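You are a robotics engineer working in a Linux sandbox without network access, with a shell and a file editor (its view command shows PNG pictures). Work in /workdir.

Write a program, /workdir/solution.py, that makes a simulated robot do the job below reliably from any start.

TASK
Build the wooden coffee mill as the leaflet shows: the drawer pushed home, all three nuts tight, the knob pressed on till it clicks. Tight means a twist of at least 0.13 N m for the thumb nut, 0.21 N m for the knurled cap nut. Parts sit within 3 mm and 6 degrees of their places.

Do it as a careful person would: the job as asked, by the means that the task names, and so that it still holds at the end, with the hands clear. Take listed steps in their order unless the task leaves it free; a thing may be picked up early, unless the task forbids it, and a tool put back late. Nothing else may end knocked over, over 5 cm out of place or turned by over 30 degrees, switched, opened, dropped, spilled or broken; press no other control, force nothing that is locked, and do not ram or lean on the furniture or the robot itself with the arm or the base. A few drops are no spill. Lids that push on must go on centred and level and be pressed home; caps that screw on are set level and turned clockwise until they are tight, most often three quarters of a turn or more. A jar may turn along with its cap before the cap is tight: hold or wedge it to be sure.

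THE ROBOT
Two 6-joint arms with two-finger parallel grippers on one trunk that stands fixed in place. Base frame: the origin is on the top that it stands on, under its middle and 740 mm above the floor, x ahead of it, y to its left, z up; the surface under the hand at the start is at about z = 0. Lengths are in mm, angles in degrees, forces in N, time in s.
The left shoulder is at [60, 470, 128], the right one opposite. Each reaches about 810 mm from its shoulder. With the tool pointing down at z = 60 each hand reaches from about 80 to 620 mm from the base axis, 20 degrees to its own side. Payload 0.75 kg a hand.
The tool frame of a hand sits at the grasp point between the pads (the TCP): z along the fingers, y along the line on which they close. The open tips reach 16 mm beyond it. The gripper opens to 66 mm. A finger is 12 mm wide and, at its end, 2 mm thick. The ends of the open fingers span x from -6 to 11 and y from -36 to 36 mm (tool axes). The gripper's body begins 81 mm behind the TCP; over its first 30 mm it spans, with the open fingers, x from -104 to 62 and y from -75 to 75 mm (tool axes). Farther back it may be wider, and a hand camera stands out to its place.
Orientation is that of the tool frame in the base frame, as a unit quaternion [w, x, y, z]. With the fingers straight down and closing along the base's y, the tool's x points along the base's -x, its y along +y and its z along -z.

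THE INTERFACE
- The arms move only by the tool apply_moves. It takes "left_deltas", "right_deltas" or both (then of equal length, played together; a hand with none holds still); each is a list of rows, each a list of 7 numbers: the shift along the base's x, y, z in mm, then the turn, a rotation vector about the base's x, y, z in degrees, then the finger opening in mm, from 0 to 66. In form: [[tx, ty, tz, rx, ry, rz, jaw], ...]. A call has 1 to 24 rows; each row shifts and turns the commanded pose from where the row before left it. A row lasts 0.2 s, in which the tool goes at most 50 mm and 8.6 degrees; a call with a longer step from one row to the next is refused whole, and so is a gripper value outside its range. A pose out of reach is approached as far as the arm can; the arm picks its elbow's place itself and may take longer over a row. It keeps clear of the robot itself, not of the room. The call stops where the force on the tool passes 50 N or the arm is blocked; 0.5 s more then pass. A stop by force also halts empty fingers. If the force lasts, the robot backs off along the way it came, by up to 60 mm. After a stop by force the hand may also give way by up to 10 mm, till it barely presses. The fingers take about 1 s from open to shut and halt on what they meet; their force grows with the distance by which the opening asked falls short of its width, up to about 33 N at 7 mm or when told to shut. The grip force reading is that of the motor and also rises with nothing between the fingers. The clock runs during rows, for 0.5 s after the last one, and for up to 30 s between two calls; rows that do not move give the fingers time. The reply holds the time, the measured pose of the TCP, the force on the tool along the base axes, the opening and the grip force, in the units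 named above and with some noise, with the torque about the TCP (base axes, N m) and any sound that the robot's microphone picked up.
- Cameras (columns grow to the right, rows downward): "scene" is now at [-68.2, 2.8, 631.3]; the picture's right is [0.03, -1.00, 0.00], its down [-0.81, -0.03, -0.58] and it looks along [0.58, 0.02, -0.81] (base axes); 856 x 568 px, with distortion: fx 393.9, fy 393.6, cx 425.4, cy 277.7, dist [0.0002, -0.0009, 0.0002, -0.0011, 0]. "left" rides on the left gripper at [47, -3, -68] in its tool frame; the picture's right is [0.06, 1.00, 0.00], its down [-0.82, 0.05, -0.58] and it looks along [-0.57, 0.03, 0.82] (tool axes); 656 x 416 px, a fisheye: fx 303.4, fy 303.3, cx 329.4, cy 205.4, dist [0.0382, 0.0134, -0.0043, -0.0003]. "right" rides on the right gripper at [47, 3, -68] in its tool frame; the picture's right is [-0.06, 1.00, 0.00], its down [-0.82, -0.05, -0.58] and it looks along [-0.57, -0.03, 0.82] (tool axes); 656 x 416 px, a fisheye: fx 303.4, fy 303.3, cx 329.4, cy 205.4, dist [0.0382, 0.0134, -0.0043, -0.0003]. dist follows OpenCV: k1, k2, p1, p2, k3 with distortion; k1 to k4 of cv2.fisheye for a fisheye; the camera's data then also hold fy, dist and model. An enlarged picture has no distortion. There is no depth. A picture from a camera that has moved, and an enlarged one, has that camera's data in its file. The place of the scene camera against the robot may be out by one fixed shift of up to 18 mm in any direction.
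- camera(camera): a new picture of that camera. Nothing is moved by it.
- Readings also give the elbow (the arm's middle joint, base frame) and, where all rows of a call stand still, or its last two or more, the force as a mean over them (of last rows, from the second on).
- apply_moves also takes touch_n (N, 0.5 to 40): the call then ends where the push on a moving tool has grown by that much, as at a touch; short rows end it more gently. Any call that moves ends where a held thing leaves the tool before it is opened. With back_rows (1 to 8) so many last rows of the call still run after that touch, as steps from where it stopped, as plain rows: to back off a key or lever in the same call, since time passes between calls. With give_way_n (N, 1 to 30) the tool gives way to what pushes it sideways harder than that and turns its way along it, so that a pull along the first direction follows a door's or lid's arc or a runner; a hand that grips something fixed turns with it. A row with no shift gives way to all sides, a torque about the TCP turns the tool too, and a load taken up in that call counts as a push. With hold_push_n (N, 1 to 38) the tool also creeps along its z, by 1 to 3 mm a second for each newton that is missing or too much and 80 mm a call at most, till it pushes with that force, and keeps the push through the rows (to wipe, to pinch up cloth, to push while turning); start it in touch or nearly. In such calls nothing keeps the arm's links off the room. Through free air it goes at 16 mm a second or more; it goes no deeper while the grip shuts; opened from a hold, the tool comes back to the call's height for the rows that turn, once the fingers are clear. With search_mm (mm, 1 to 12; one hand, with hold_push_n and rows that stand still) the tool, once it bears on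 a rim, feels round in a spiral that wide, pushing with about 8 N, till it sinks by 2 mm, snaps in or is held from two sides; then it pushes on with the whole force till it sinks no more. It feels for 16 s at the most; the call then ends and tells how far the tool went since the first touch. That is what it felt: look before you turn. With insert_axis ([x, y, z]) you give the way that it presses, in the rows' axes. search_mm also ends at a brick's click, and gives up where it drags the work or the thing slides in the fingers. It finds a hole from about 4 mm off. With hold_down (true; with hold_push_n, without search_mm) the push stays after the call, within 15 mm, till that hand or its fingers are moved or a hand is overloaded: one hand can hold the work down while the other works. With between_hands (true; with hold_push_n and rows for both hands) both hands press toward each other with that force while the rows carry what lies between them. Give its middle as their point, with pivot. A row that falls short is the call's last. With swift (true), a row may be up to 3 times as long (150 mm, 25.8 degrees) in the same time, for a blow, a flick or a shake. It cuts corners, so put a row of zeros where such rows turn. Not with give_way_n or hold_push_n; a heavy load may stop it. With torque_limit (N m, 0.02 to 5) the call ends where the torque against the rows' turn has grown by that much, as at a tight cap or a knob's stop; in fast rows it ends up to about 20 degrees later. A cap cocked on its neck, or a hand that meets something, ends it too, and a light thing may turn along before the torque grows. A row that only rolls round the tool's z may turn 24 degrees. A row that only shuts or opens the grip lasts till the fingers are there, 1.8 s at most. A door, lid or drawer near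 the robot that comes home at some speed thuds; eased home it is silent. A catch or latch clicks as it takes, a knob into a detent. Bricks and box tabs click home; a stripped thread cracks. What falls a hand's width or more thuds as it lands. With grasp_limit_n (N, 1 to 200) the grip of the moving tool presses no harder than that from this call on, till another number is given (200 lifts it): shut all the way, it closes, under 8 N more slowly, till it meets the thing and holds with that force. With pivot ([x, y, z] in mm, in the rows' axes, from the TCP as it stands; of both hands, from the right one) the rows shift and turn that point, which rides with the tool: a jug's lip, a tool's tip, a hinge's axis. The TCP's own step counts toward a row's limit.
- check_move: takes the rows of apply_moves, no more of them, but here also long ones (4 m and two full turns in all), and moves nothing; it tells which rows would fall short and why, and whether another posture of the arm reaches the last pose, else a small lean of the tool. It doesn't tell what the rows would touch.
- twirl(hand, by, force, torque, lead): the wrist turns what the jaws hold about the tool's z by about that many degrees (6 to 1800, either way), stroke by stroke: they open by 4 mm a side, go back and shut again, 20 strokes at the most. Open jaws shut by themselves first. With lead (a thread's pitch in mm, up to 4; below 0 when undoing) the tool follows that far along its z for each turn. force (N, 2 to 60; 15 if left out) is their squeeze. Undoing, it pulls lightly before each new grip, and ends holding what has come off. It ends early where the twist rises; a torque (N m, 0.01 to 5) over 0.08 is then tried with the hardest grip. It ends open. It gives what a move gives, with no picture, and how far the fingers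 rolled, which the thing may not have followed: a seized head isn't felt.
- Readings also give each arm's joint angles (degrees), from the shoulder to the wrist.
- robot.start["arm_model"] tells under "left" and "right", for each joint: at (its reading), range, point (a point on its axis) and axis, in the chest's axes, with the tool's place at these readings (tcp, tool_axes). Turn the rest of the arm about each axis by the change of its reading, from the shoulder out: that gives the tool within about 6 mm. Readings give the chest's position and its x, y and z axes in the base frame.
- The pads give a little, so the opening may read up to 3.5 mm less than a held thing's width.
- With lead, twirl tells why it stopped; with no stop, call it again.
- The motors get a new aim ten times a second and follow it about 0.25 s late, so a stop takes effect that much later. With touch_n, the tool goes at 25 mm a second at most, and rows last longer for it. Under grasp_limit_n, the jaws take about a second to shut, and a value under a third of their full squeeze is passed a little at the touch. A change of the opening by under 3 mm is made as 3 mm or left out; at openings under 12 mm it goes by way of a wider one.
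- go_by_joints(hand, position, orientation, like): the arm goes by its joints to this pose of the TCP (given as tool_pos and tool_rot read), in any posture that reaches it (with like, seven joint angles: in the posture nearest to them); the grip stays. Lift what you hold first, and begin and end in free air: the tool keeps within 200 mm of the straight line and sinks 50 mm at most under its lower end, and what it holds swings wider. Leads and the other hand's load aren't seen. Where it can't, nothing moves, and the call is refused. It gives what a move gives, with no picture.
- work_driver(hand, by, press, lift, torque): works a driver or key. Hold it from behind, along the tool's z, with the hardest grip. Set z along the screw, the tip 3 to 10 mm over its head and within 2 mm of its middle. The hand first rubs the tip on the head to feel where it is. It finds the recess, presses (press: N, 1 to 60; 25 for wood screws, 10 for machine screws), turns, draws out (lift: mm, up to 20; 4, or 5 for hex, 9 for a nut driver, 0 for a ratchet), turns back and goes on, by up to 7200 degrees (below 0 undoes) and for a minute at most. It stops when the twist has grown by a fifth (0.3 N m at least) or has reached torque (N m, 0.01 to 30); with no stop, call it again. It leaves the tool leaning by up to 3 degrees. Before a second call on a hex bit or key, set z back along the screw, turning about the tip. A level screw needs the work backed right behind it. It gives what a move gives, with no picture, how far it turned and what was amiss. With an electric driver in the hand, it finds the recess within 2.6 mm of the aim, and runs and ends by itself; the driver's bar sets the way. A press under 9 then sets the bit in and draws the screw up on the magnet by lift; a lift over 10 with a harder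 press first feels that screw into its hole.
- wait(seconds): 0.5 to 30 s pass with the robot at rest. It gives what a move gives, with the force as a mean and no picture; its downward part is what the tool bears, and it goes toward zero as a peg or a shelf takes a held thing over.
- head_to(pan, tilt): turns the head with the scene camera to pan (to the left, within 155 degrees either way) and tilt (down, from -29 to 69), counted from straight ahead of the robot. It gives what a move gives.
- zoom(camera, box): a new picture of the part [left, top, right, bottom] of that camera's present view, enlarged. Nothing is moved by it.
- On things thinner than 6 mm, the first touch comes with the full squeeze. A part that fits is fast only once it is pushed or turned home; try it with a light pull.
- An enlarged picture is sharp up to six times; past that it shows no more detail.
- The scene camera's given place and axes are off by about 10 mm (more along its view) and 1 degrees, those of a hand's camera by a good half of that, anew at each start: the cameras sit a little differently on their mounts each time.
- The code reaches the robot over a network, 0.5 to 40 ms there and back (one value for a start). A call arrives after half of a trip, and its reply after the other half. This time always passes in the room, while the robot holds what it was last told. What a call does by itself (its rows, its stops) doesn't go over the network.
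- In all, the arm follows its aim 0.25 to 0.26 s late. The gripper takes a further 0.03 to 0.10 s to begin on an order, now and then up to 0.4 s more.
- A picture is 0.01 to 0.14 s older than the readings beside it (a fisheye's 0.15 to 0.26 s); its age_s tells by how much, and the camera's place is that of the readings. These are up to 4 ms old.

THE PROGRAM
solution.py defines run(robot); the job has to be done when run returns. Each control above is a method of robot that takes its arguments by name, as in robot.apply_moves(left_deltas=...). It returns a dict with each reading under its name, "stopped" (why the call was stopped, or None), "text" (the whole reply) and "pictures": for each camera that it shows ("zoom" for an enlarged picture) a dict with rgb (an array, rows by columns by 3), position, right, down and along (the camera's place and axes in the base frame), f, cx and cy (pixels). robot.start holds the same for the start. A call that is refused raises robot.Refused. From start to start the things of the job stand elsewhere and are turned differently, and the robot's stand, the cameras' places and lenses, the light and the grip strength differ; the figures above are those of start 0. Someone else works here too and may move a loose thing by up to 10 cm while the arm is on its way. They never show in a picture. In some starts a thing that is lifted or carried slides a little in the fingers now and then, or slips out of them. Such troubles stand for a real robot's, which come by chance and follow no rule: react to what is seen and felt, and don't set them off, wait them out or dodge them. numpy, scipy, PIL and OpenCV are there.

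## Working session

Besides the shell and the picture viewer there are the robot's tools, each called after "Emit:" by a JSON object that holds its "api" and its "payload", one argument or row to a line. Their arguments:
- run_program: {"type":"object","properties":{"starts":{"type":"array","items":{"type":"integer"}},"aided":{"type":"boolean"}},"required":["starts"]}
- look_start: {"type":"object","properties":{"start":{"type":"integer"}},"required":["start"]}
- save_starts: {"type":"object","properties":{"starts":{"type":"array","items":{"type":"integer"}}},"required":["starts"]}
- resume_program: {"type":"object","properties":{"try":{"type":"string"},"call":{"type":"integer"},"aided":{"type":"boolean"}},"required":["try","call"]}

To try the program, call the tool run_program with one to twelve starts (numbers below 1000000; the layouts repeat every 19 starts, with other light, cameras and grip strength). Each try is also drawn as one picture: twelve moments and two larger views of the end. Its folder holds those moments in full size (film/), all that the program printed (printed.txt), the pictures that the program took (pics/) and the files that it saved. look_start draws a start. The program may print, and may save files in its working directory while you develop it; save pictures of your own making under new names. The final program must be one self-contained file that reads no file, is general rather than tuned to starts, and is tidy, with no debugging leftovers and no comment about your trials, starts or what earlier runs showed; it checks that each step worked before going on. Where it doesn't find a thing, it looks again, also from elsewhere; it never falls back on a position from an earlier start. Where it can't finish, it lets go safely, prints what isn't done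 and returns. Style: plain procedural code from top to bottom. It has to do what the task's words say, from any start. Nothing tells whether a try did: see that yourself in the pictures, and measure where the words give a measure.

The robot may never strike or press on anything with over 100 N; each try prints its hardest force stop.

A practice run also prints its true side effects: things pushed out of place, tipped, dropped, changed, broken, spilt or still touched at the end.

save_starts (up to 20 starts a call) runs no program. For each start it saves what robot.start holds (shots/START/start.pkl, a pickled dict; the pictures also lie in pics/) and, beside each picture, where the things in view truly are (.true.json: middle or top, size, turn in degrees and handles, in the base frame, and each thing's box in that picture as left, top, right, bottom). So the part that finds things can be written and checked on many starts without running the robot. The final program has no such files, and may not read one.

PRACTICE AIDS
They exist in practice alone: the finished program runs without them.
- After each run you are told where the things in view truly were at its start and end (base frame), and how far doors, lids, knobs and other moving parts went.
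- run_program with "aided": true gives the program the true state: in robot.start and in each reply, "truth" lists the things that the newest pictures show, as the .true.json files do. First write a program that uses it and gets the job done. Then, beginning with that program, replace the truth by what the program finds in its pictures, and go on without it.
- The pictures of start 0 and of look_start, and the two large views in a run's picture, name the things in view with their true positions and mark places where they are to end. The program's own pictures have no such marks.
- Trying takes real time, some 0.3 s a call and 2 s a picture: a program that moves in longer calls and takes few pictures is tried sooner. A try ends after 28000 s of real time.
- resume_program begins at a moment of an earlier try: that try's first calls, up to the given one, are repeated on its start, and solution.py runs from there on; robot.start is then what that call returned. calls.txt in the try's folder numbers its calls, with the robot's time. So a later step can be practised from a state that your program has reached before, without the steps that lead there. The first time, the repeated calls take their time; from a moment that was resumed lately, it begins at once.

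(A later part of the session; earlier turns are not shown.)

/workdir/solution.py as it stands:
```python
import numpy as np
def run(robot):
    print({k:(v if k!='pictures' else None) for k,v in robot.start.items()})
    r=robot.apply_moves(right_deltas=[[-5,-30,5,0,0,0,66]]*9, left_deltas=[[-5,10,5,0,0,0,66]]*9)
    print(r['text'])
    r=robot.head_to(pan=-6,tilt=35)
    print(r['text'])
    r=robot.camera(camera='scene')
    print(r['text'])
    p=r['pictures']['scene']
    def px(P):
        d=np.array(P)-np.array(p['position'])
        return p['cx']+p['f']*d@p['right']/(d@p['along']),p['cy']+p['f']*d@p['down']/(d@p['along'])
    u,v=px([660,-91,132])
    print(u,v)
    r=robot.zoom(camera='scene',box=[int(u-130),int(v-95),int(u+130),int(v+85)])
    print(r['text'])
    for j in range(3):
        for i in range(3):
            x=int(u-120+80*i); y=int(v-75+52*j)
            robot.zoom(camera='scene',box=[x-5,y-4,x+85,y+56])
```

View /workdir/m.png

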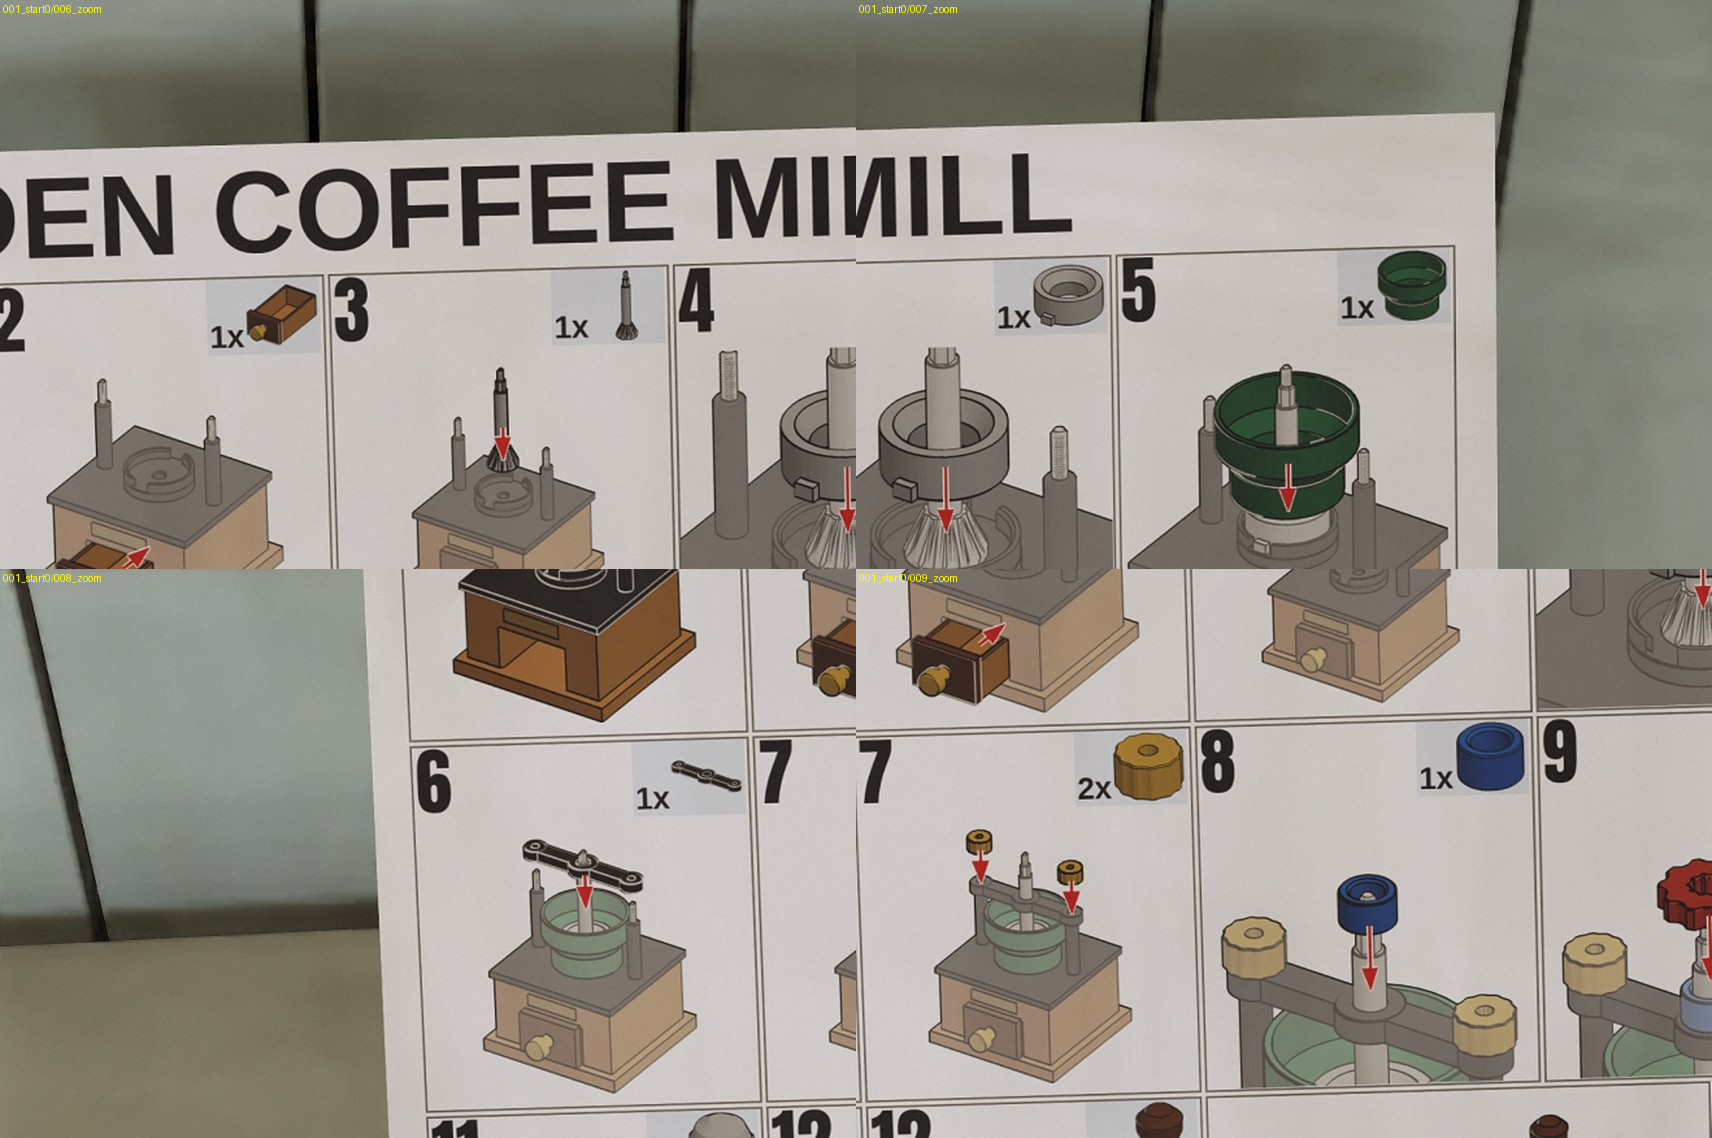

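View /workdir/m2.png

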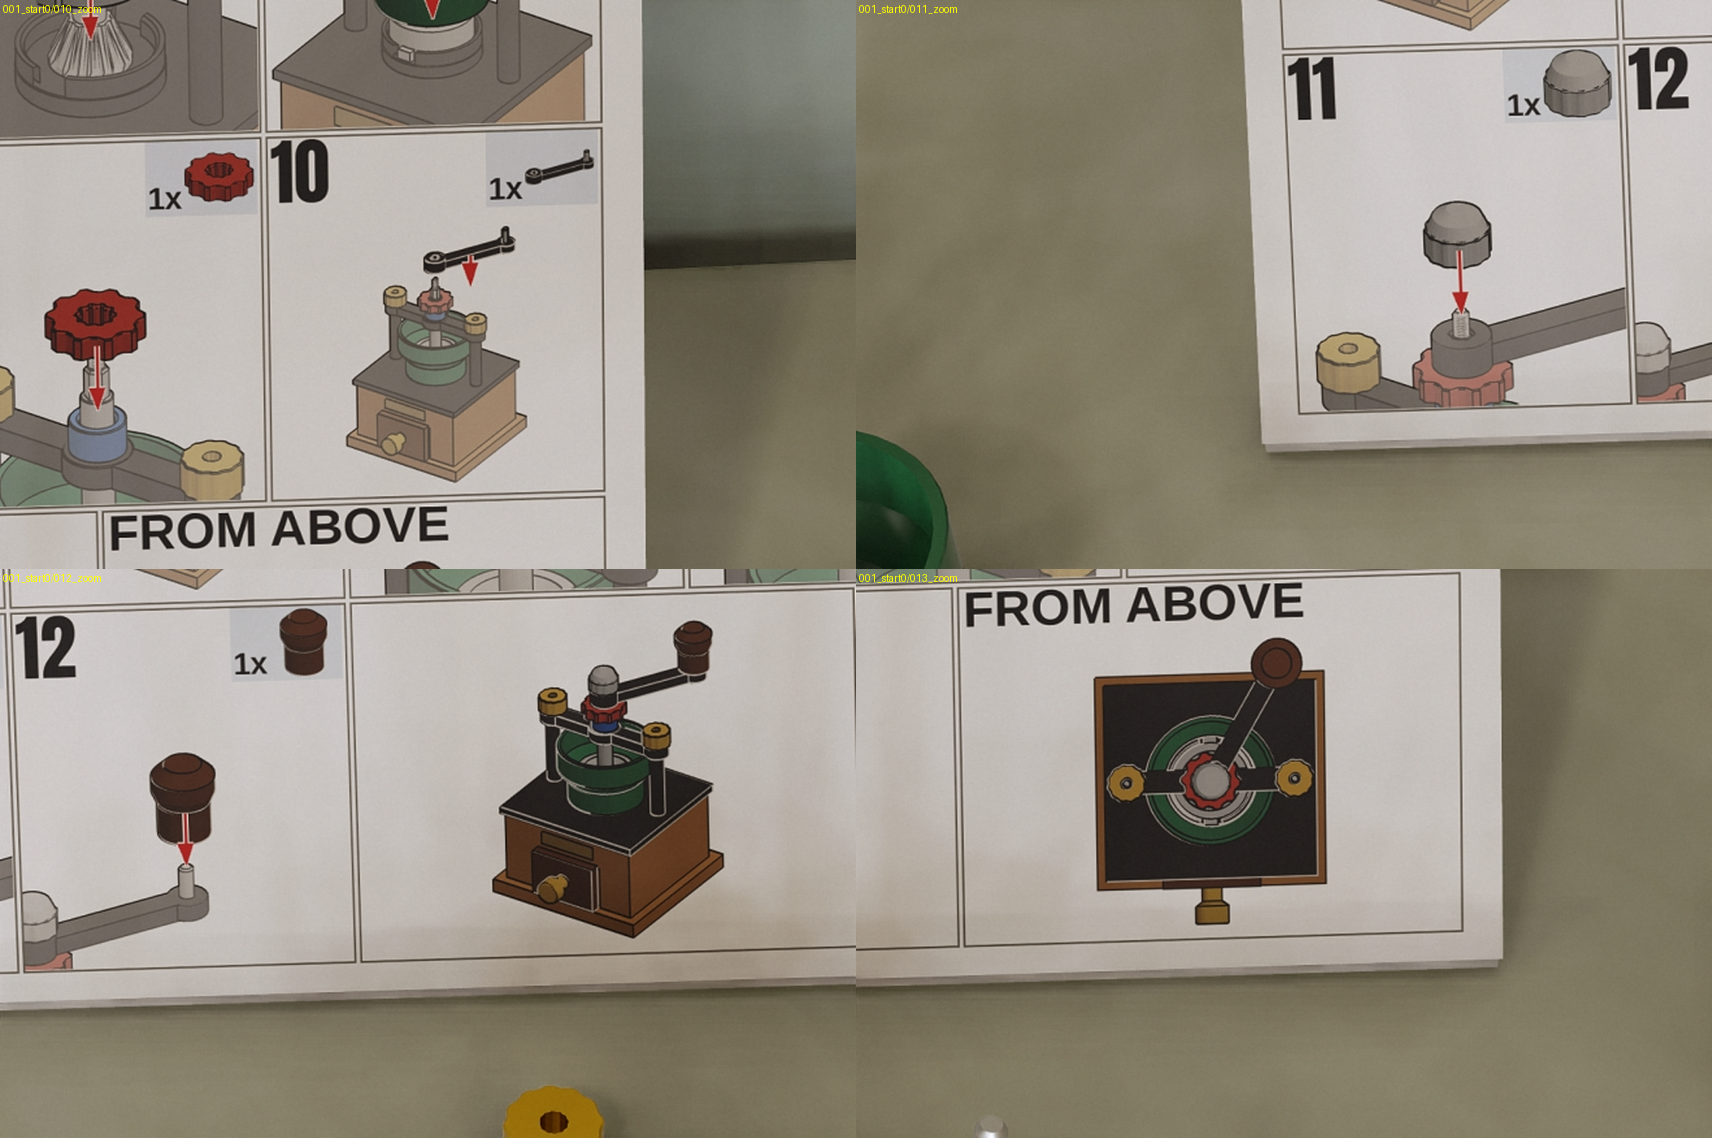

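View /workdir/m3.png

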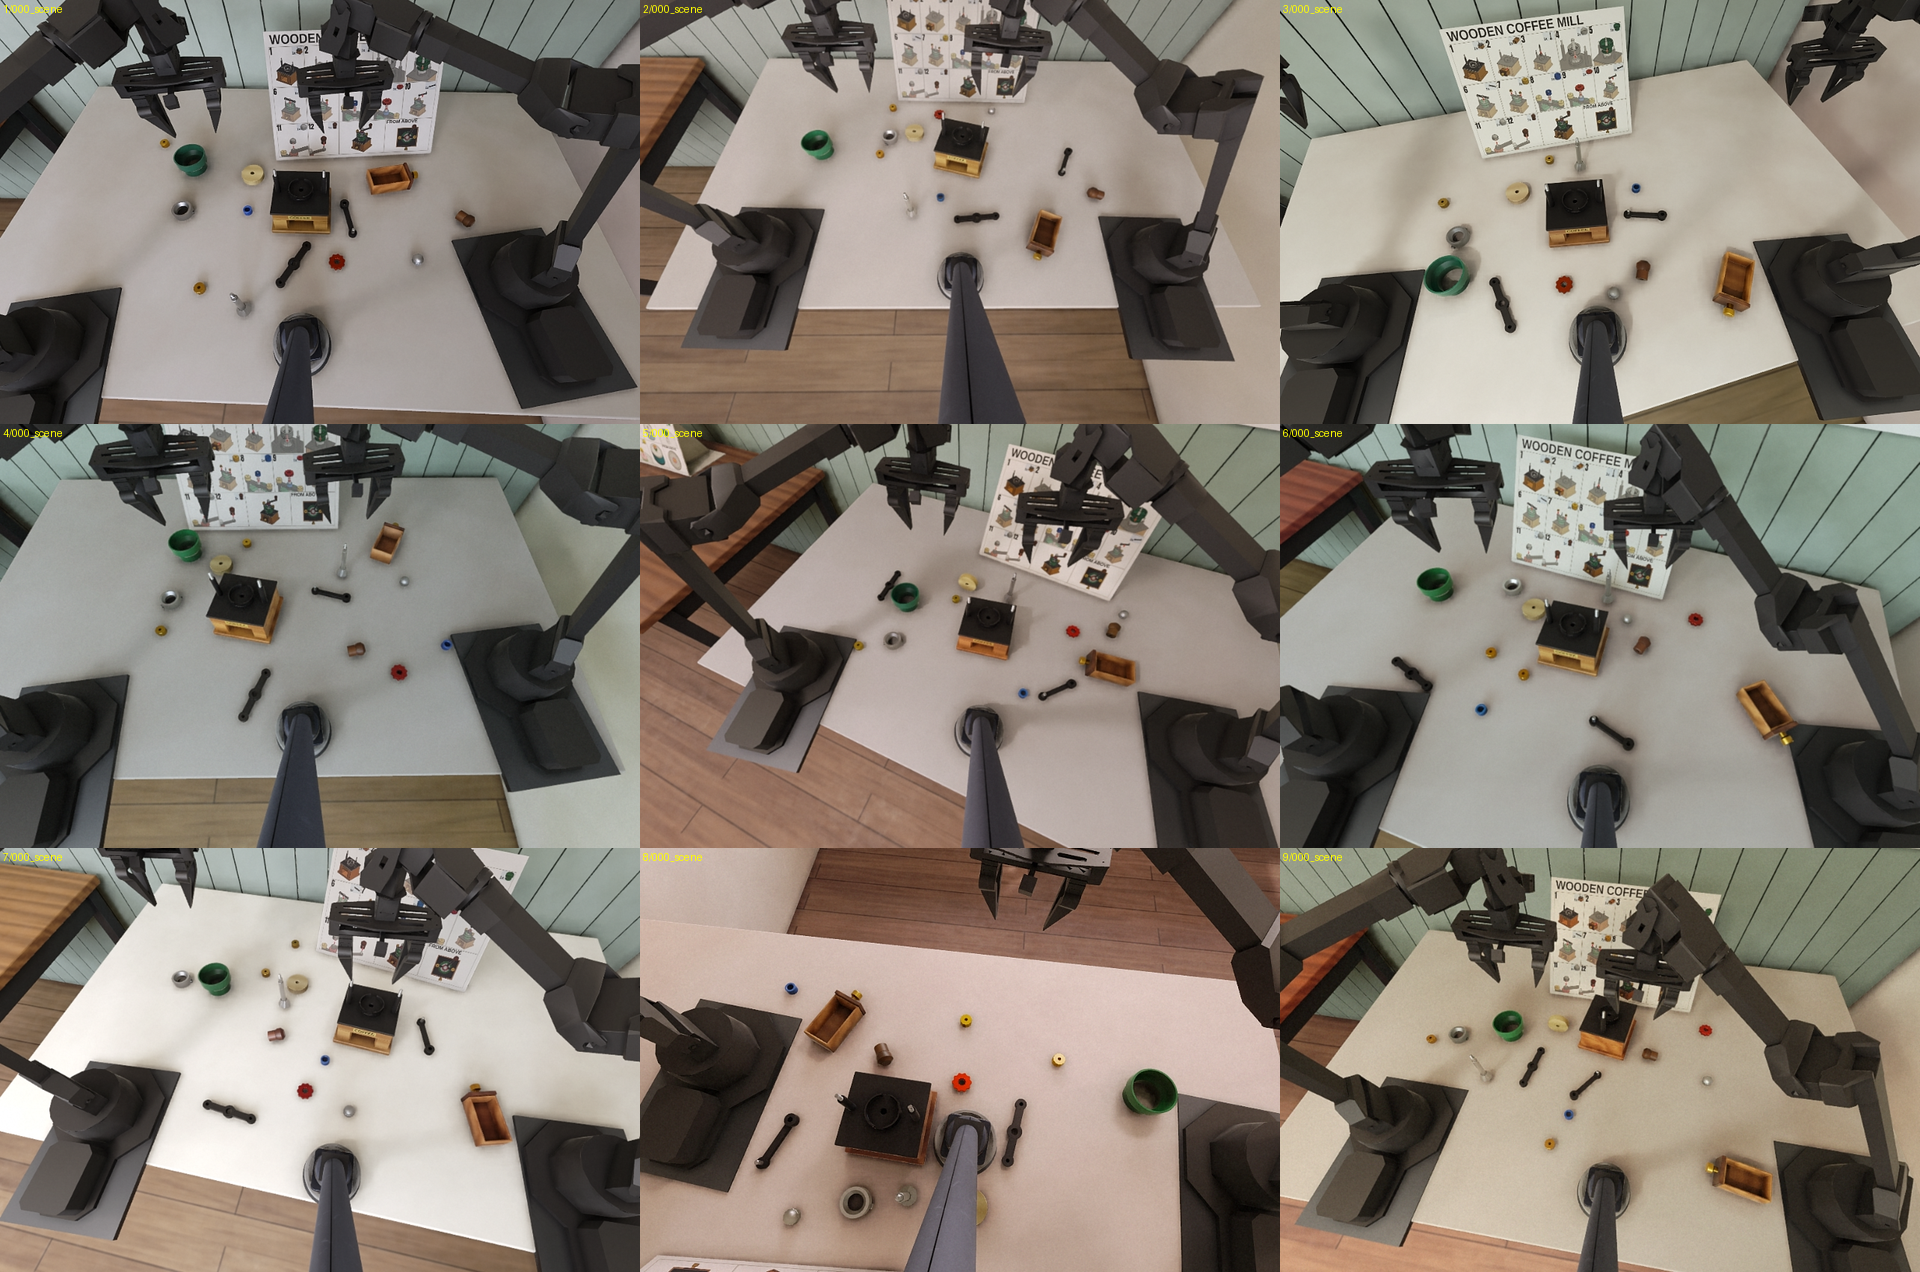

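View /workdir/m4.png

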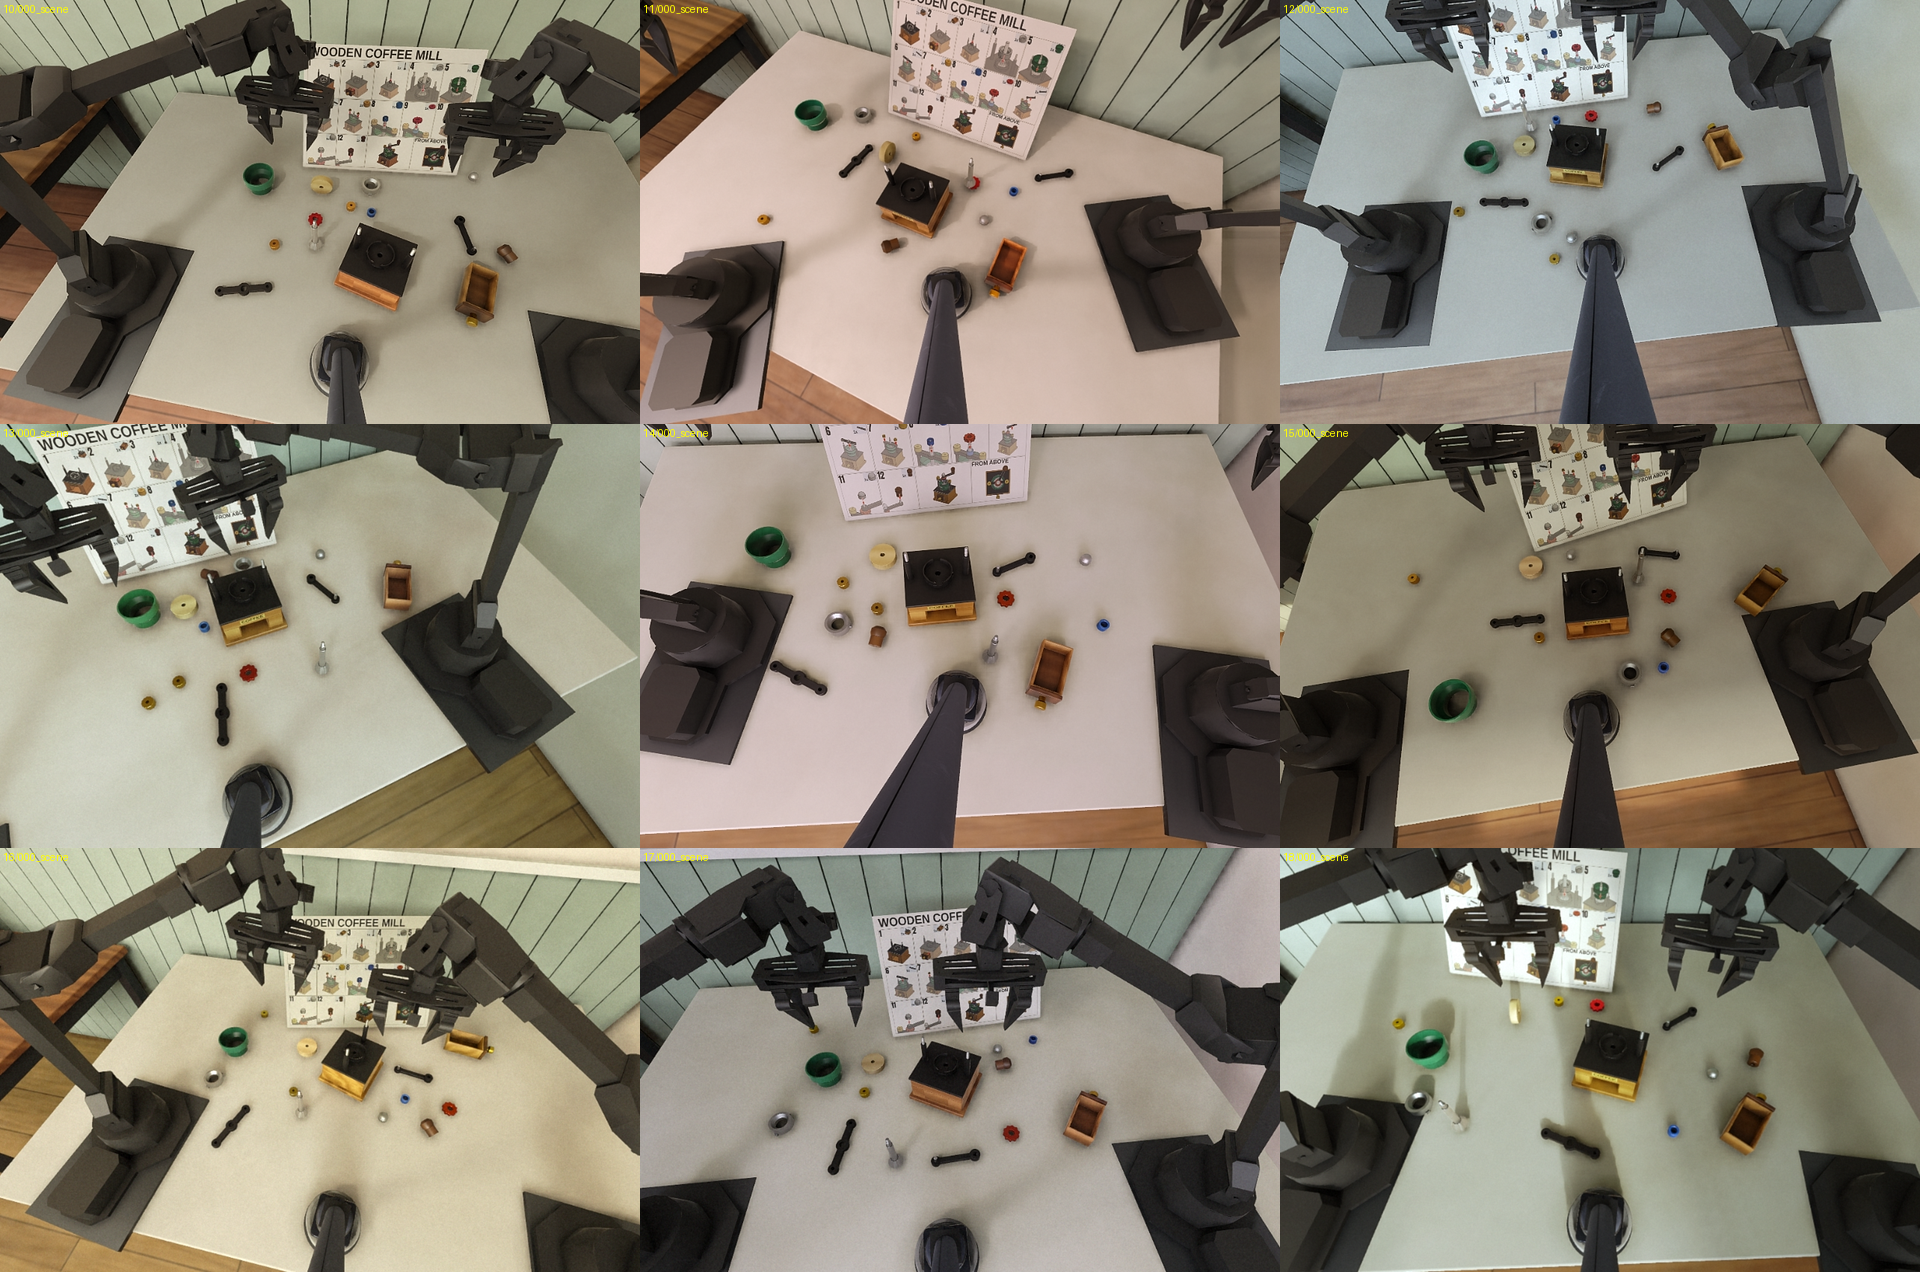

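```bash
cd /workdir; cat > dump.py <<'E'
import json,pickle,numpy as np
T={}
for s in range(19):
    st=pickle.load(open(f'shots/{s}/start.pkl','rb'))
    th={}
    for c in ['scene','left','right']:
        for t in json.load(open(f'shots/{s}/pics/000_{c}.true.json'))['things']:
            th[(t['name'],tuple(t['centre']))]=t
    p=st['pictures']['scene']
    print(s,'cam',p['position'],p['f'],p['rgb'].shape,st['head pan, tilt'],'L',st['left_tool_pos'],'R',st['right_tool_pos'],'sh',st['arm_model']['left']['point'][1],st['arm_model']['right']['point'][1],st['chest position'], st['pictures']['left']['f'],st['pictures']['left']['rgb'].shape)
    for t in th.values(): T.setdefault(t['name'],[]).append((s,t))
for n,l in T.items():
    print(n,set(tuple(t['size']) for s,t in l))
    print('  ',' | '.join(f"{s}:{int(t['centre'][0])},{int(t['centre'][1])},{int(t['centre'][2])} y{int(t['yaw'])}"+(f" t{t['tilt']}" if t['tilt'] else '') for s,t in l))
E
python3 dump.py
```

```text
0 cam [-68.2   2.8 631.3] 393.9 (568, 856, 3) [1.8, 54.5] L [372.1, 274.7, 247.7] R [344.5, -73.7, 246.1] sh [60.0, 470.0, 0.0] [60.0, -470.0, 0.0] [0.1, -0.0, 128.2] 303.4 (416, 656, 3)
1 cam [-76.  -11.8 624.3] 412.6 (568, 856, 3) [-8.0, 59.0] L [327.7, 130.0, 270.5] R [329.3, -125.5, 239.9] sh [60.0, 470.0, 0.0] [60.0, -470.0, 0.0] [0.0, 0.1, 128.1] 303.4 (416, 656, 3)
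2 cam [-85.9   1.2 615.6] 330.0 (568, 856, 3) [0.9, 65.3] L [344.3, 236.5, 242.3] R [347.5, -61.3, 241.3] sh [60.0, 470.0, 0.0] [60.0, -470.0, 0.0] [0.1, 0.2, 128.0] 303.4 (416, 656, 3)
3 cam [-74.3  -5.6 625.4] 385.6 (568, 856, 3) [-3.7, 58.3] L [316.7, 465.4, 295.5] R [394.9, -468.9, 203.0] sh [60.0, 470.0, 0.0] [60.0, -470.0, 0.0] [-0.1, 0.1, 128.1] 303.4 (416, 656, 3)
4 cam [-83.3 -10.9 618.1] 392.0 (568, 856, 3) [-8.1, 63.4] L [319.7, 149.7, 274.5] R [327.8, -130.5, 238.7] sh [60.0, 470.0, 0.0] [60.0, -470.0, 0.0] [-0.1, -0.0, 127.9] 303.4 (416, 656, 3)
5 cam [-79.9  16.6 621.7] 342.9 (568, 856, 3) [11.7, 60.8] L [311.5, 166.4, 285.0] R [280.3, -67.6, 278.1] sh [60.0, 470.0, 0.0] [60.0, -470.0, 0.0] [0.0, -0.0, 127.9] 303.4 (416, 656, 3)
6 cam [-71.4   6.6 628.3] 429.9 (568, 856, 3) [4.2, 56.4] L [278.3, 219.5, 320.0] R [350.2, -44.7, 241.0] sh [60.0, 470.0, 0.0] [60.0, -470.0, 0.0] [-0.0, 0.1, 128.1] 303.4 (416, 656, 3)
7 cam [-80.2  11.8 620.7] 394.7 (568, 856, 3) [8.4, 61.5] L [403.0, 353.5, 265.1] R [288.3, -18.8, 239.5] sh [60.0, 470.0, 0.0] [60.0, -470.0, 0.0] [-0.1, 0.1, 128.0] 303.4 (416, 656, 3)
8 cam [-93.7  14.6 611.4] 447.3 (568, 856, 3) [12.5, 68.8] L [315.8, 338.8, 316.8] R [288.5, -18.0, 242.0] sh [60.0, 470.0, 0.0] [60.0, -470.0, 0.0] [0.0, -0.0, 128.2] 303.4 (416, 656, 3)
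9 cam [-75.3  13.9 625.3] 377.6 (568, 856, 3) [9.3, 58.3] L [287.2, 206.5, 284.4] R [287.9, -10.2, 243.0] sh [60.0, 470.0, 0.0] [60.0, -470.0, 0.0] [0.1, -0.1, 127.9] 303.4 (416, 656, 3)
10 cam [-73.3  17.  627.7] 388.3 (568, 856, 3) [11.1, 56.8] L [316.9, 155.8, 245.3] R [306.8, -173.9, 245.1] sh [60.0, 470.0, 0.0] [60.0, -470.0, 0.0] [-0.1, -0.0, 128.1] 303.4 (416, 656, 3)
11 cam [-85.2  -9.  616.5] 362.0 (568, 856, 3) [-6.9, 64.6] L [357.9, 412.6, 316.3] R [300.1, -469.8, 324.5] sh [60.0, 470.0, 0.0] [60.0, -470.0, 0.0] [-0.1, -0.1, 128.1] 303.4 (416, 656, 3)
12 cam [-92.2  -3.4 611.3] 357.0 (568, 856, 3) [-2.8, 68.8] L [347.0, 232.5, 245.7] R [349.8, -46.8, 243.4] sh [60.0, 470.0, 0.0] [60.0, -470.0, 0.0] [0.1, -0.0, 128.0] 303.4 (416, 656, 3)
13 cam [-86.  -41.9 624.6] 458.0 (568, 856, 3) [-29.5, 58.9] L [343.0, 80.3, 238.3] R [317.0, -153.6, 239.8] sh [60.0, 470.0, 0.0] [60.0, -470.0, 0.0] [0.1, -0.1, 127.9] 303.4 (416, 656, 3)
14 cam [-91.7  10.5 612.1] 445.1 (568, 856, 3) [8.7, 68.1] L [294.0, 447.1, 265.7] R [394.9, -468.8, 202.3] sh [60.0, 470.0, 0.0] [60.0, -470.0, 0.0] [0.1, 0.0, 127.8] 303.4 (416, 656, 3)
15 cam [-87.7 -11.9 615. ] 405.2 (568, 856, 3) [-9.4, 65.8] L [341.5, 87.3, 244.9] R [315.6, -157.9, 245.5] sh [60.0, 470.0, 0.0] [60.0, -470.0, 0.0] [-0.2, -0.1, 128.0] 303.4 (416, 656, 3)
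16 cam [-71.4  26.7 632. ] 378.9 (568, 856, 3) [16.8, 54.1] L [298.3, 190.7, 303.3] R [284.2, -50.6, 269.5] sh [60.0, 470.0, 0.0] [60.0, -470.0, 0.0] [-0.1, 0.1, 128.0] 303.4 (416, 656, 3)
17 cam [-62.6  -8.9 638.2] 419.1 (568, 856, 3) [-5.2, 50.3] L [314.7, 159.6, 274.8] R [275.2, -84.4, 284.9] sh [60.0, 470.0, 0.0] [60.0, -470.0, 0.0] [-0.0, 0.1, 127.7] 303.4 (416, 656, 3)
18 cam [-73.5  10.7 626.5] 446.7 (568, 856, 3) [7.0, 57.5] L [309.9, 169.8, 247.1] R [331.7, -119.9, 246.3] sh [60.0, 470.0, 0.0] [60.0, -470.0, 0.0] [-0.1, 0.1, 127.9] 303.4 (416, 656, 3)
mill case {(136.0, 128.0, 156.0)}
   0:362,-84,78 y114 | 1:301,-37,73 y-100 | 2:353,4,73 y-104 | 3:258,25,74 y-90 | 4:283,98,70 y-109 | 5:253,22,72 y-92 | 6:310,79,74 y-99 | 7:350,-44,71 y-98 | 8:10,131,75 y93 | 9:392,51,76 y171 | 10:193,-47,76 y76 | 11:219,46,71 y-120 | 12:255,41,77 y-100 | 13:351,-136,72 y-98 | 14:214,66,72 y-75 | 15:234,-46,78 y-93 | 16:355,43,69 y166 | 17:345,-25,76 y62 | 18:300,10,77 y-99
burr shaft {(30.0, 30.0, 111.0)}
   0:281,112,56 y138 | 1:83,108,50 y-167 | 2:165,131,50 y-166 | 3:417,13,52 y77 | 4:378,-143,48 y95 | 5:385,-27,50 y-30 | 6:451,13,52 y-21 | 7:391,167,49 y-159 | 8:-101,74,53 y-11 | 9:208,332,53 y-87 | 10:232,91,54 y86 | 11:262,-89,57 y121 | 12:376,171,55 y175 | 13:157,-209,49 y-136 | 14:98,-50,49 y147 | 15:302,-158,55 y27 | 16:202,132,47 y45 | 17:172,90,54 y42 | 18:138,285,55 y-136
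ring burr {(44.0, 53.0, 19.0)}
   0:194,269,9 y91 | 1:338,248,4 y170 | 2:410,223,4 y71 | 3:237,299,5 y-114 | 4:350,287,2 y-151 | 5:180,262,4 y-159 | 6:465,257,6 y146 | 7:432,455,3 y6 | 8:-127,152,7 y-3 | 9:314,450,7 y-11 | 10:426,-20,7 y-87 | 11:527,184,2 y119 | 12:93,135,9 y-148 | 13:479,-179,3 y106 | 14:118,252,3 y-175 | 15:77,-91,9 y90 | 16:224,380,1 y76 | 17:279,339,8 y73 | 18:169,377,9 y-34
mill hopper {(76.0, 76.0, 50.0)}
   0:511,220,25 y-118 | 1:478,229,20 y-78 | 2:357,414,20 y90 | 3:137,293,21 y180 | 4:502,252,17 y163 | 5:310,262,19 y-118 | 6:439,436,21 y-38 | 7:427,353,18 y29 | 8:146,-295,22 y-1 | 9:353,314,23 y166 | 10:380,266,23 y154 | 11:525,317,18 y161 | 12:270,284,24 y121 | 13:458,65,19 y-11 | 14:257,430,19 y29 | 15:74,251,25 y-30 | 16:339,373,16 y13 | 17:401,260,23 y-106 | 18:281,393,24 y45
bearing bridge {(118.0, 25.0, 10.0)}
   0:380,194,5 y107 | 1:165,-2,0 y139 | 2:154,-39,0 y97 | 3:79,187,1 y23 | 4:88,93,-3 y-30 | 5:362,335,-1 y-12 | 6:209,417,1 y-120 | 7:94,228,-2 y80 | 8:36,-80,2 y-5 | 9:257,227,3 y170 | 10:102,219,3 y105 | 11:373,200,-2 y-41 | 12:155,230,4 y-94 | 13:168,-1,-1 y-20 | 14:3,295,-1 y-108 | 15:239,129,5 y86 | 16:123,278,-4 y164 | 17:216,202,3 y-14 | 18:127,70,4 y-105
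nylon collar {(20.0, 20.0, 13.0)}
   0:343,-357,6 y-111 | 1:317,94,1 y-74 | 2:210,58,1 y-100 | 3:334,-123,2 y-49 | 4:143,-343,-1 y-37 | 5:107,-90,1 y6 | 6:142,247,3 y34 | 7:242,44,0 y-44 | 8:226,407,4 y117 | 9:146,106,4 y67 | 10:344,-29,4 y-71 | 11:226,-196,-1 y76 | 12:395,102,6 y-12 | 13:364,-37,0 y113 | 14:194,-265,0 y-140 | 15:78,-161,6 y-110 | 16:312,-103,-2 y-41 | 17:469,-267,5 y-15 | 18:174,-123,6 y81
notched wheel {(35.0, 35.0, 9.0)}
   0:197,53,4 y173 | 1:156,-95,-1 y166 | 2:513,77,-1 y-146 | 3:107,61,0 y146 | 4:94,-219,-3 y-13 | 5:307,-210,-1 y-23 | 6:409,-205,1 y-142 | 7:162,77,-2 y102 | 8:104,28,2 y-3 | 9:452,-217,2 y36 | 10:300,104,2 y150 | 11:266,-99,-3 y58 | 12:404,5,4 y-167 | 13:219,-76,-2 y-93 | 14:225,-68,-2 y125 | 15:242,-216,4 y0 | 16:317,-211,-4 y7 | 17:209,-154,3 y166 | 18:472,60,4 y-127
mill crank {(101.0, 22.0, 25.0)}
   0:176,-228,12 y77 | 1:259,-141,7 y-177 | 2:339,-300,7 y158 | 3:257,-133,8 y82 | 4:316,-104,5 y66 | 5:132,-171,7 y124 | 6:118,-15,9 y60 | 7:341,-186,6 y12 | 8:-63,314,10 y165 | 9:229,81,10 y-35 | 10:322,-252,10 y-165 | 11:260,-310,5 y92 | 12:254,-190,12 y124 | 13:330,-311,6 y-166 | 14:308,-78,6 y123 | 15:362,-224,12 y-108 | 16:394,-115,4 y86 | 17:166,-30,11 y94 | 18:456,-141,12 y131
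mill drawer {(58.0, 124.0, 40.0)}
   0:504,-402,20 y-108 | 1:349,-273,15 y1 | 2:103,-203,15 y-112 | 3:71,-280,16 y-117 | 4:459,-283,12 y57 | 5:210,-282,14 y174 | 6:178,-325,16 y-65 | 7:158,-294,13 y102 | 8:179,284,17 y71 | 9:71,-265,18 y170 | 10:171,-256,18 y-106 | 11:34,-131,13 y-123 | 12:281,-327,19 y104 | 13:253,-463,14 y54 | 14:70,-158,14 y-102 | 15:218,-424,20 y36 | 16:530,-255,11 y-4 | 17:232,-324,18 y54 | 18:212,-268,19 y60
thumb nut {(21.0, 21.0, 13.0)}
   0:388,295,6 y55 | 0:515,-85,6 y-132 | 1:574,317,1 y-109 | 1:140,198,1 y-82 | 2:534,230,1 y40 | 2:348,243,1 y-163 | 3:335,352,2 y-8 | 3:448,93,2 y152 | 4:512,99,-1 y-123 | 4:267,303,-1 y131 | 5:149,347,1 y-84 | 5:349,125,1 y92 | 6:226,178,3 y0 | 6:273,261,3 y9 | 7:488,238,0 y30 | 7:610,177,0 y-162 | 8:229,45,4 y56 | 8:185,-141,4 y76 | 9:291,518,4 y13 | 9:73,132,4 y102 | 10:353,23,4 y-173 | 10:215,183,4 y-17 | 11:228,416,-1 y-21 | 11:432,36,-1 y-2 | 12:7,104,6 y-145 | 12:135,337,6 y28 | 13:254,112,0 y-112 | 13:267,49,0 y172 | 14:163,184,0 y-161 | 14:210,268,0 y146 | 15:189,84,6 y-65 | 15:395,368,6 y-85 | 16:250,170,-2 y70 | 16:483,349,-2 y-139 | 17:343,168,5 y81 | 17:564,324,5 y154 | 18:470,153,6 y-166 | 18:354,503,6 y130
knurled cap nut {(22.0, 22.0, 19.0)}
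   0:487,-142,9 y137 | 1:134,-271,4 y64 | 2:534,-91,4 y-149 | 3:81,-39,5 y-59 | 4:330,-296,2 y-113 | 5:389,-350,4 y-66 | 6:394,-39,6 y120 | 7:130,-22,3 y128 | 8:-168,245,7 y144 | 9:292,-216,7 y141 | 10:511,-290,7 y146 | 11:159,-109,2 y-169 | 12:56,65,9 y-58 | 13:427,-359,3 y146 | 14:344,-230,3 y150 | 15:396,-11,9 y-1 | 16:247,-59,1 y-133 | 17:447,-166,8 y-48 | 18:314,-209,9 y-176
crank knob {(30.0, 30.0, 38.0)}
   0:272,50,14 y156 t82 | 1:212,-409,9 y32 t82 | 2:231,-362,9 y-105 t82 | 3:121,-104,10 y164 t82 | 4:156,-136,6 y92 t82 | 5:327,-313,8 y160 t82 | 6:319,-74,10 y148 t82 | 7:291,166,7 y106 t82 | 8:124,181,11 y35 t82 | 9:339,-67,12 y-97 t82 | 10:285,-335,12 y-141 t82 | 11:122,114,7 y-75 t82 | 12:413,-171,13 y92 t82 | 13:488,-98,8 y33 t82 | 14:102,168,8 y176 t82 | 15:138,-190,14 y-149 t82 | 16:249,-164,5 y-136 t82 | 17:390,-170,12 y95 t82 | 18:363,-302,13 y160 t82
shaft block {(54.0, 54.0, 16.0)}
   0:452,61,8 y-92 | 1:423,77,3 y-100 | 2:431,149,3 y-88 | 3:346,171,4 y-80 | 4:443,166,0 y-97 | 5:401,99,21 y-101 t90 | 6:401,189,4 y-104 t180 | 7:459,145,1 y-94 | 8:-96,-27,5 y95 t180 | 9:387,188,25 y-89 t90 | 10:392,105,25 y-88 t90 | 11:373,112,20 y-120 t90 | 12:314,186,7 y-87 | 13:436,-17,2 y-96 | 14:285,201,2 y-79 | 15:376,87,8 y-91 | 16:395,181,-1 y-85 | 17:426,153,6 y90 t180 | 18:410,241,26 y-82 t90
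leaflet {(420.0, 193.0, 265.0)}
   0:660,-91,132 y-93 | 1:544,-204,127 y-95 | 2:671,9,127 y-89 | 4:657,39,125 y-97 | 5:581,-139,127 y-106 | 6:607,56,129 y-103 | 7:637,-112,126 y-104 | 9:607,37,130 y-90 | 10:583,-27,130 y-84 | 12:538,116,132 y-84 | 13:651,-95,126 y-101 | 14:522,135,126 y-73 | 15:560,-111,132 y-78 | 16:608,91,124 y-73 | 17:632,-92,131 y-85 | 18:622,235,132 y-92
```

```bash
cd /workdir; mkdir -p exp; cat > exp/base.py <<'E'
import numpy as np, pickle, time
from scipy.spatial.transform import Rotation as Rot
np.set_printoptions(precision=2,suppress=True,linewidth=200)
LOG=[]
S={}
def Rz(a): return Rot.from_euler('z',a,degrees=True).as_matrix()
def Ry(a): return Rot.from_euler('y',a,degrees=True).as_matrix()
def down(yaw,pitch=0): return Rz(yaw)@np.diag([-1.,1,-1])@Ry(pitch)
def q2R(q): return Rot.from_quat([q[1],q[2],q[3],q[0]]).as_matrix()
def R2q(R):
    q=Rot.from_matrix(R).as_quat(); return [q[3],q[0],q[1],q[2]]
def init(robot):
    S['robot']=robot; S['r']=robot.start; S['jaw']={'left':66,'right':66}; S['n']=0
def call(name,**k):
    t=time.time()
    r=getattr(S['robot'],name)(**k); S['n']+=1
    if 'left_tool_pos' in r: S['r']=r
    LOG.append((S['n'],name,k,{a:b for a,b in r.items() if a!='pictures'},time.time()-t))
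    return r
def pose(h): return np.array(S['r'][h+'_tool_pos']),q2R(S['r'][h+'_tool_rot'])
def rel(h,d,w=(0,0,0),jaw=None,step=30,hold=0,**k):
    if jaw is not None: S['jaw'][h]=jaw
    d=np.array(d,float);w=np.array(w,float)
    n=int(max(1,np.ceil(np.linalg.norm(d)/step),np.ceil(np.linalg.norm(w)/8)))
    rows=[list(d/n)+list(w/n)+[S['jaw'][h]]]*n+[[0]*6+[S['jaw'][h]]]*hold
    for i in range(0,len(rows),24):
        r=call('apply_moves',**{h+'_deltas':[[float(x) for x in q] for q in rows[i:i+24]]},**k)
        if r['stopped']: print('stopped',r['stopped']); break
    return r
def goto(h,p,R,it=1,**k):
    for i in range(it):
        p0,R0=pose(h)
        r=rel(h,np.array(p)-p0,Rot.from_matrix(R@R0.T).as_rotvec(degrees=True),**k)
    return r
def save(): pickle.dump(LOG,open('log.pkl','wb'))
E
cat > exp/e2.py <<'E'
def run(robot):
    init(robot)
    T={t['name']:t for t in robot.start['truth']}
    h='right'
    # stiction test
    for d in [(1,0,0),(0,1,0),(0,0,1)]:
        for s in [1]*6+[-1]*12+[1]*6:
            r=rel(h,np.array(d)*s*1.0); print(np.array(d)*s,r[h+'_tool_pos'],r[h+'_joint angles'],r[h+'_ft_force'])
    def closeup(h,P,yaw,dist,pitch=0,size=40):
        R=down(yaw,pitch)
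        al=R@np.array([-0.42,0,0.9]); cam=np.array(P)-al*dist
        p=cam-R@np.array([47,0,-68.])
        p0,_=pose(h)
        goto(h,[p0[0],p0[1],max(p0[2],200)],pose(h)[1])
        goto(h,[p[0],p[1],max(p[2],200)],R)
        goto(h,p,R,it=2)
        pic=call('camera',camera=h)['pictures'][h]
        d=np.array(P)-pic['position']; x=np.array([d@pic['right'],d@pic['down'],d@pic['along']])
        th=np.arctan2(np.hypot(x[0],x[1]),x[2]); u=pic['cx']+pic['f']*th*x[0]/np.hypot(x[0],x[1]); v=pic['cy']+pic['f']*th*x[1]/np.hypot(x[0],x[1])
        w=max(60,303*size/dist*1.0+25)
        r=call('zoom',camera=h,box=[int(u-w),int(v-w*.64),int(u+w),int(v+w*.64)])
        print(S['n'],P,r['text'],{k:v for k,v in r['pictures']['zoom'].items() if k!='rgb'},r['pictures']['zoom']['rgb'].shape)
    closeup('right',[362,-84,95],24,190,size=100)
    closeup('right',T['knurled cap nut']['centre'],90,150,size=25)
    closeup('right',T['mill drawer']['centre'],0,170,size=90)
    closeup('right',T['nylon collar']['centre'],0,130,size=25)
    closeup('right',T['mill crank']['centre'],0,140,size=70)
    goto('right',[250,-400,250],down(0))
    for n,d,s,y in [('burr shaft',210,90,-60),('ring burr',130,45,-30),('mill hopper',170,70,-30),('bearing bridge',140,75,0),('notched wheel',130,30,-60),('crank knob',140,35,-120),('thumb nut',130,25,0)]:
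        c=T[n]['centre'] if n!='thumb nut' else [388,295,6]
        closeup('left',c,y,d,size=s)
    save()
    print([(l[1],round(l[4],2)) for l in LOG[-30:]])
E
cat exp/base.py exp/e2.py > solution.py
```

```text
(no output)
```

Emit:
{"api": "run_program", "payload": {
  "starts": [0],
  "aided": true
}}

```text
start 0: the program ran to its end; ended at 124 s after 145 calls; force stops 0; side effects: none; picture: runs/003_start0/film.png
truly, at the start (base frame, mm): mill case middle [362.0, -84.0, 78.0], turned 114.0 degrees; burr shaft middle [281.0, 112.0, 56.0], turned 138.0 degrees; ring burr middle [194.0, 269.0, 9.0], turned 91.0 degrees; mill hopper middle [511.0, 220.0, 25.0], turned -118.0 degrees; bearing bridge middle [380.0, 194.0, 5.0], turned 107.0 degrees; nylon collar middle [343.0, -357.0, 6.0], turned -111.0 degrees; notched wheel middle [197.0, 53.0, 4.0], turned 173.0 degrees; mill crank middle [176.0, -228.0, 12.0], turned 77.0 degrees; mill drawer middle [504.0, -402.0, 20.0], turned -108.0 degrees; thumb nut middle [388.0, 295.0, 6.0], turned 55.0 degrees; thumb nut middle [515.0, -85.0, 6.0], turned -132.0 degrees; knurled cap nut middle [487.0, -142.0, 9.0], turned 137.0 degrees; crank knob middle [272.0, 50.0, 14.0], turned 156.0 degrees; shaft block middle [452.0, 61.0, 8.0], turned -92.0 degrees; leaflet middle [660.0, -91.0, 132.0], turned -93.0 degrees
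truly, at the end (base frame, mm): mill case middle [362.0, -84.0, 78.0], turned 114.0 degrees; burr shaft middle [281.0, 112.0, 56.0], turned 138.0 degrees; ring burr middle [194.0, 269.0, 9.0], turned 91.0 degrees; mill hopper middle [511.0, 220.0, 25.0], turned -118.0 degrees; bearing bridge middle [380.0, 194.0, 5.0], turned 107.0 degrees; nylon collar middle [343.0, -357.0, 6.0], turned -111.0 degrees; notched wheel middle [197.0, 53.0, 4.0], turned 173.0 degrees; mill crank middle [176.0, -228.0, 12.0], turned 77.0 degrees; mill drawer middle [504.0, -402.0, 20.0], turned -108.0 degrees; thumb nut middle [388.0, 295.0, 6.0], turned 55.0 degrees; thumb nut middle [515.0, -85.0, 6.0], turned -132.0 degrees; knurled cap nut middle [436.0, -199.0, 9.0], turned 135.0 degrees; crank knob middle [272.0, 50.0, 14.0], turned 156.0 degrees; shaft block middle [452.0, 61.0, 8.0], turned -92.0 degrees
': array([ 0.31, -0.48, -0.82]), 'f': 544.0, 'cx': 331.4, 'cy': 446.7, 'age_s': 0.234} (656, 656, 3)
115 [194.0, 269.0, 9.0] 2.23 times; it has an f, cx and cy of its own {'position': array([146.3, 293.8, 124.1]), 'right': array([ 0.44,  0.9 , -0.01]), 'down': array([ 0.73, -0.36,  0.57]), 'along': array([ 0.51, -0.26, -0.82]), 'f': 677.9, 'cx': 331.8, 'cy': 466.4, 'age_s': 0.24} (656, 656, 3)
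121 [511.0, 220.0, 25.0] 1.86 times; it has an f, cx and cy of its own {'position': array([449.7, 253.9, 177.7]), 'right': array([ 0.45,  0.89, -0.  ]), 'down': array([ 0.73, -0.36,  0.58]), 'along': array([ 0.52, -0.26, -0.81]), 'f': 565.2, 'cx': 341.7, 'cy': 458.5, 'age_s': 0.236} (656, 656, 3)
127 [380.0, 194.0, 5.0] 1.41 times; it has an f, cx and cy of its own {'position': array([318.1, 192.6, 126.1]), 'right': array([-0.06,  1.  ,  0.  ]), 'down': array([0.82, 0.04, 0.57]), 'along': array([ 0.57,  0.03, -0.82]), 'f': 427.2, 'cx': 341.1, 'cy': 402.5, 'age_s': 0.241} (656, 656, 3)
133 [197.0, 53.0, 4.0] 3.20 times; it has an f, cx and cy of its own {'position': array([168.8,  97.6, 120.2]), 'right': array([ 0.84,  0.55, -0.  ]), 'down': array([ 0.45, -0.68,  0.58]), 'along': array([ 0.31, -0.48, -0.82]), 'f': 969.9, 'cx': 333.0, 'cy': 526.5, 'age_s': 0.237} (656, 656, 3)
139 [272.0, 50.0, 14.0] 2.99 times; it has an f, cx and cy of its own {'position': array([298.4, 101.3, 139.9]), 'right': array([ 0.89, -0.45,  0.  ]), 'down': array([-0.37, -0.73,  0.57]), 'along': array([-0.26, -0.51, -0.82]), 'f': 906.9, 'cx': 336.2, 'cy': 510.2, 'age_s': 0.233} (656, 656, 3)
145 [388, 295, 6] 3.72 times; it has an f, cx and cy of its own {'position': array([334.5, 292.3, 121.1]), 'right': array([-0.06,  1.  , -0.01]), 'down': array([0.81, 0.06, 0.58]), 'along': array([ 0.58,  0.03, -0.82]), 'f': 1127.7, 'cx': 329.3, 'cy': 546.8, 'age_s': 0.238} (656, 656, 3)
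[('apply_moves', 1.13), ('apply_moves', 1.85), ('apply_moves', 1.35), ('apply_moves', 0.5), ('camera', 1.18), ('zoom', 1.06), ('apply_moves', 0.9), ('apply_moves', 1.14), ('apply_moves', 1.05), ('apply_moves', 0.94), ('camera', 1.06), ('zoom', 1.04), ('apply_moves', 1.17), ('apply_moves', 1.55), ('apply_moves', 1.22), ('apply_moves', 0.98), ('camera', 1.12), ('zoom', 1.19), ('apply_moves', 1.12), ('apply_moves', 1.47), ('apply_moves', 1.12), ('apply_moves', 0.99), ('camera', 1.13), ('zoom', 1.04), ('apply_moves', 1.13), ('apply_moves', 2.62), ('apply_moves', 1.79), ('apply_moves', 0.61), ('camera', 1.07), ('zoom', 1.23)]
```

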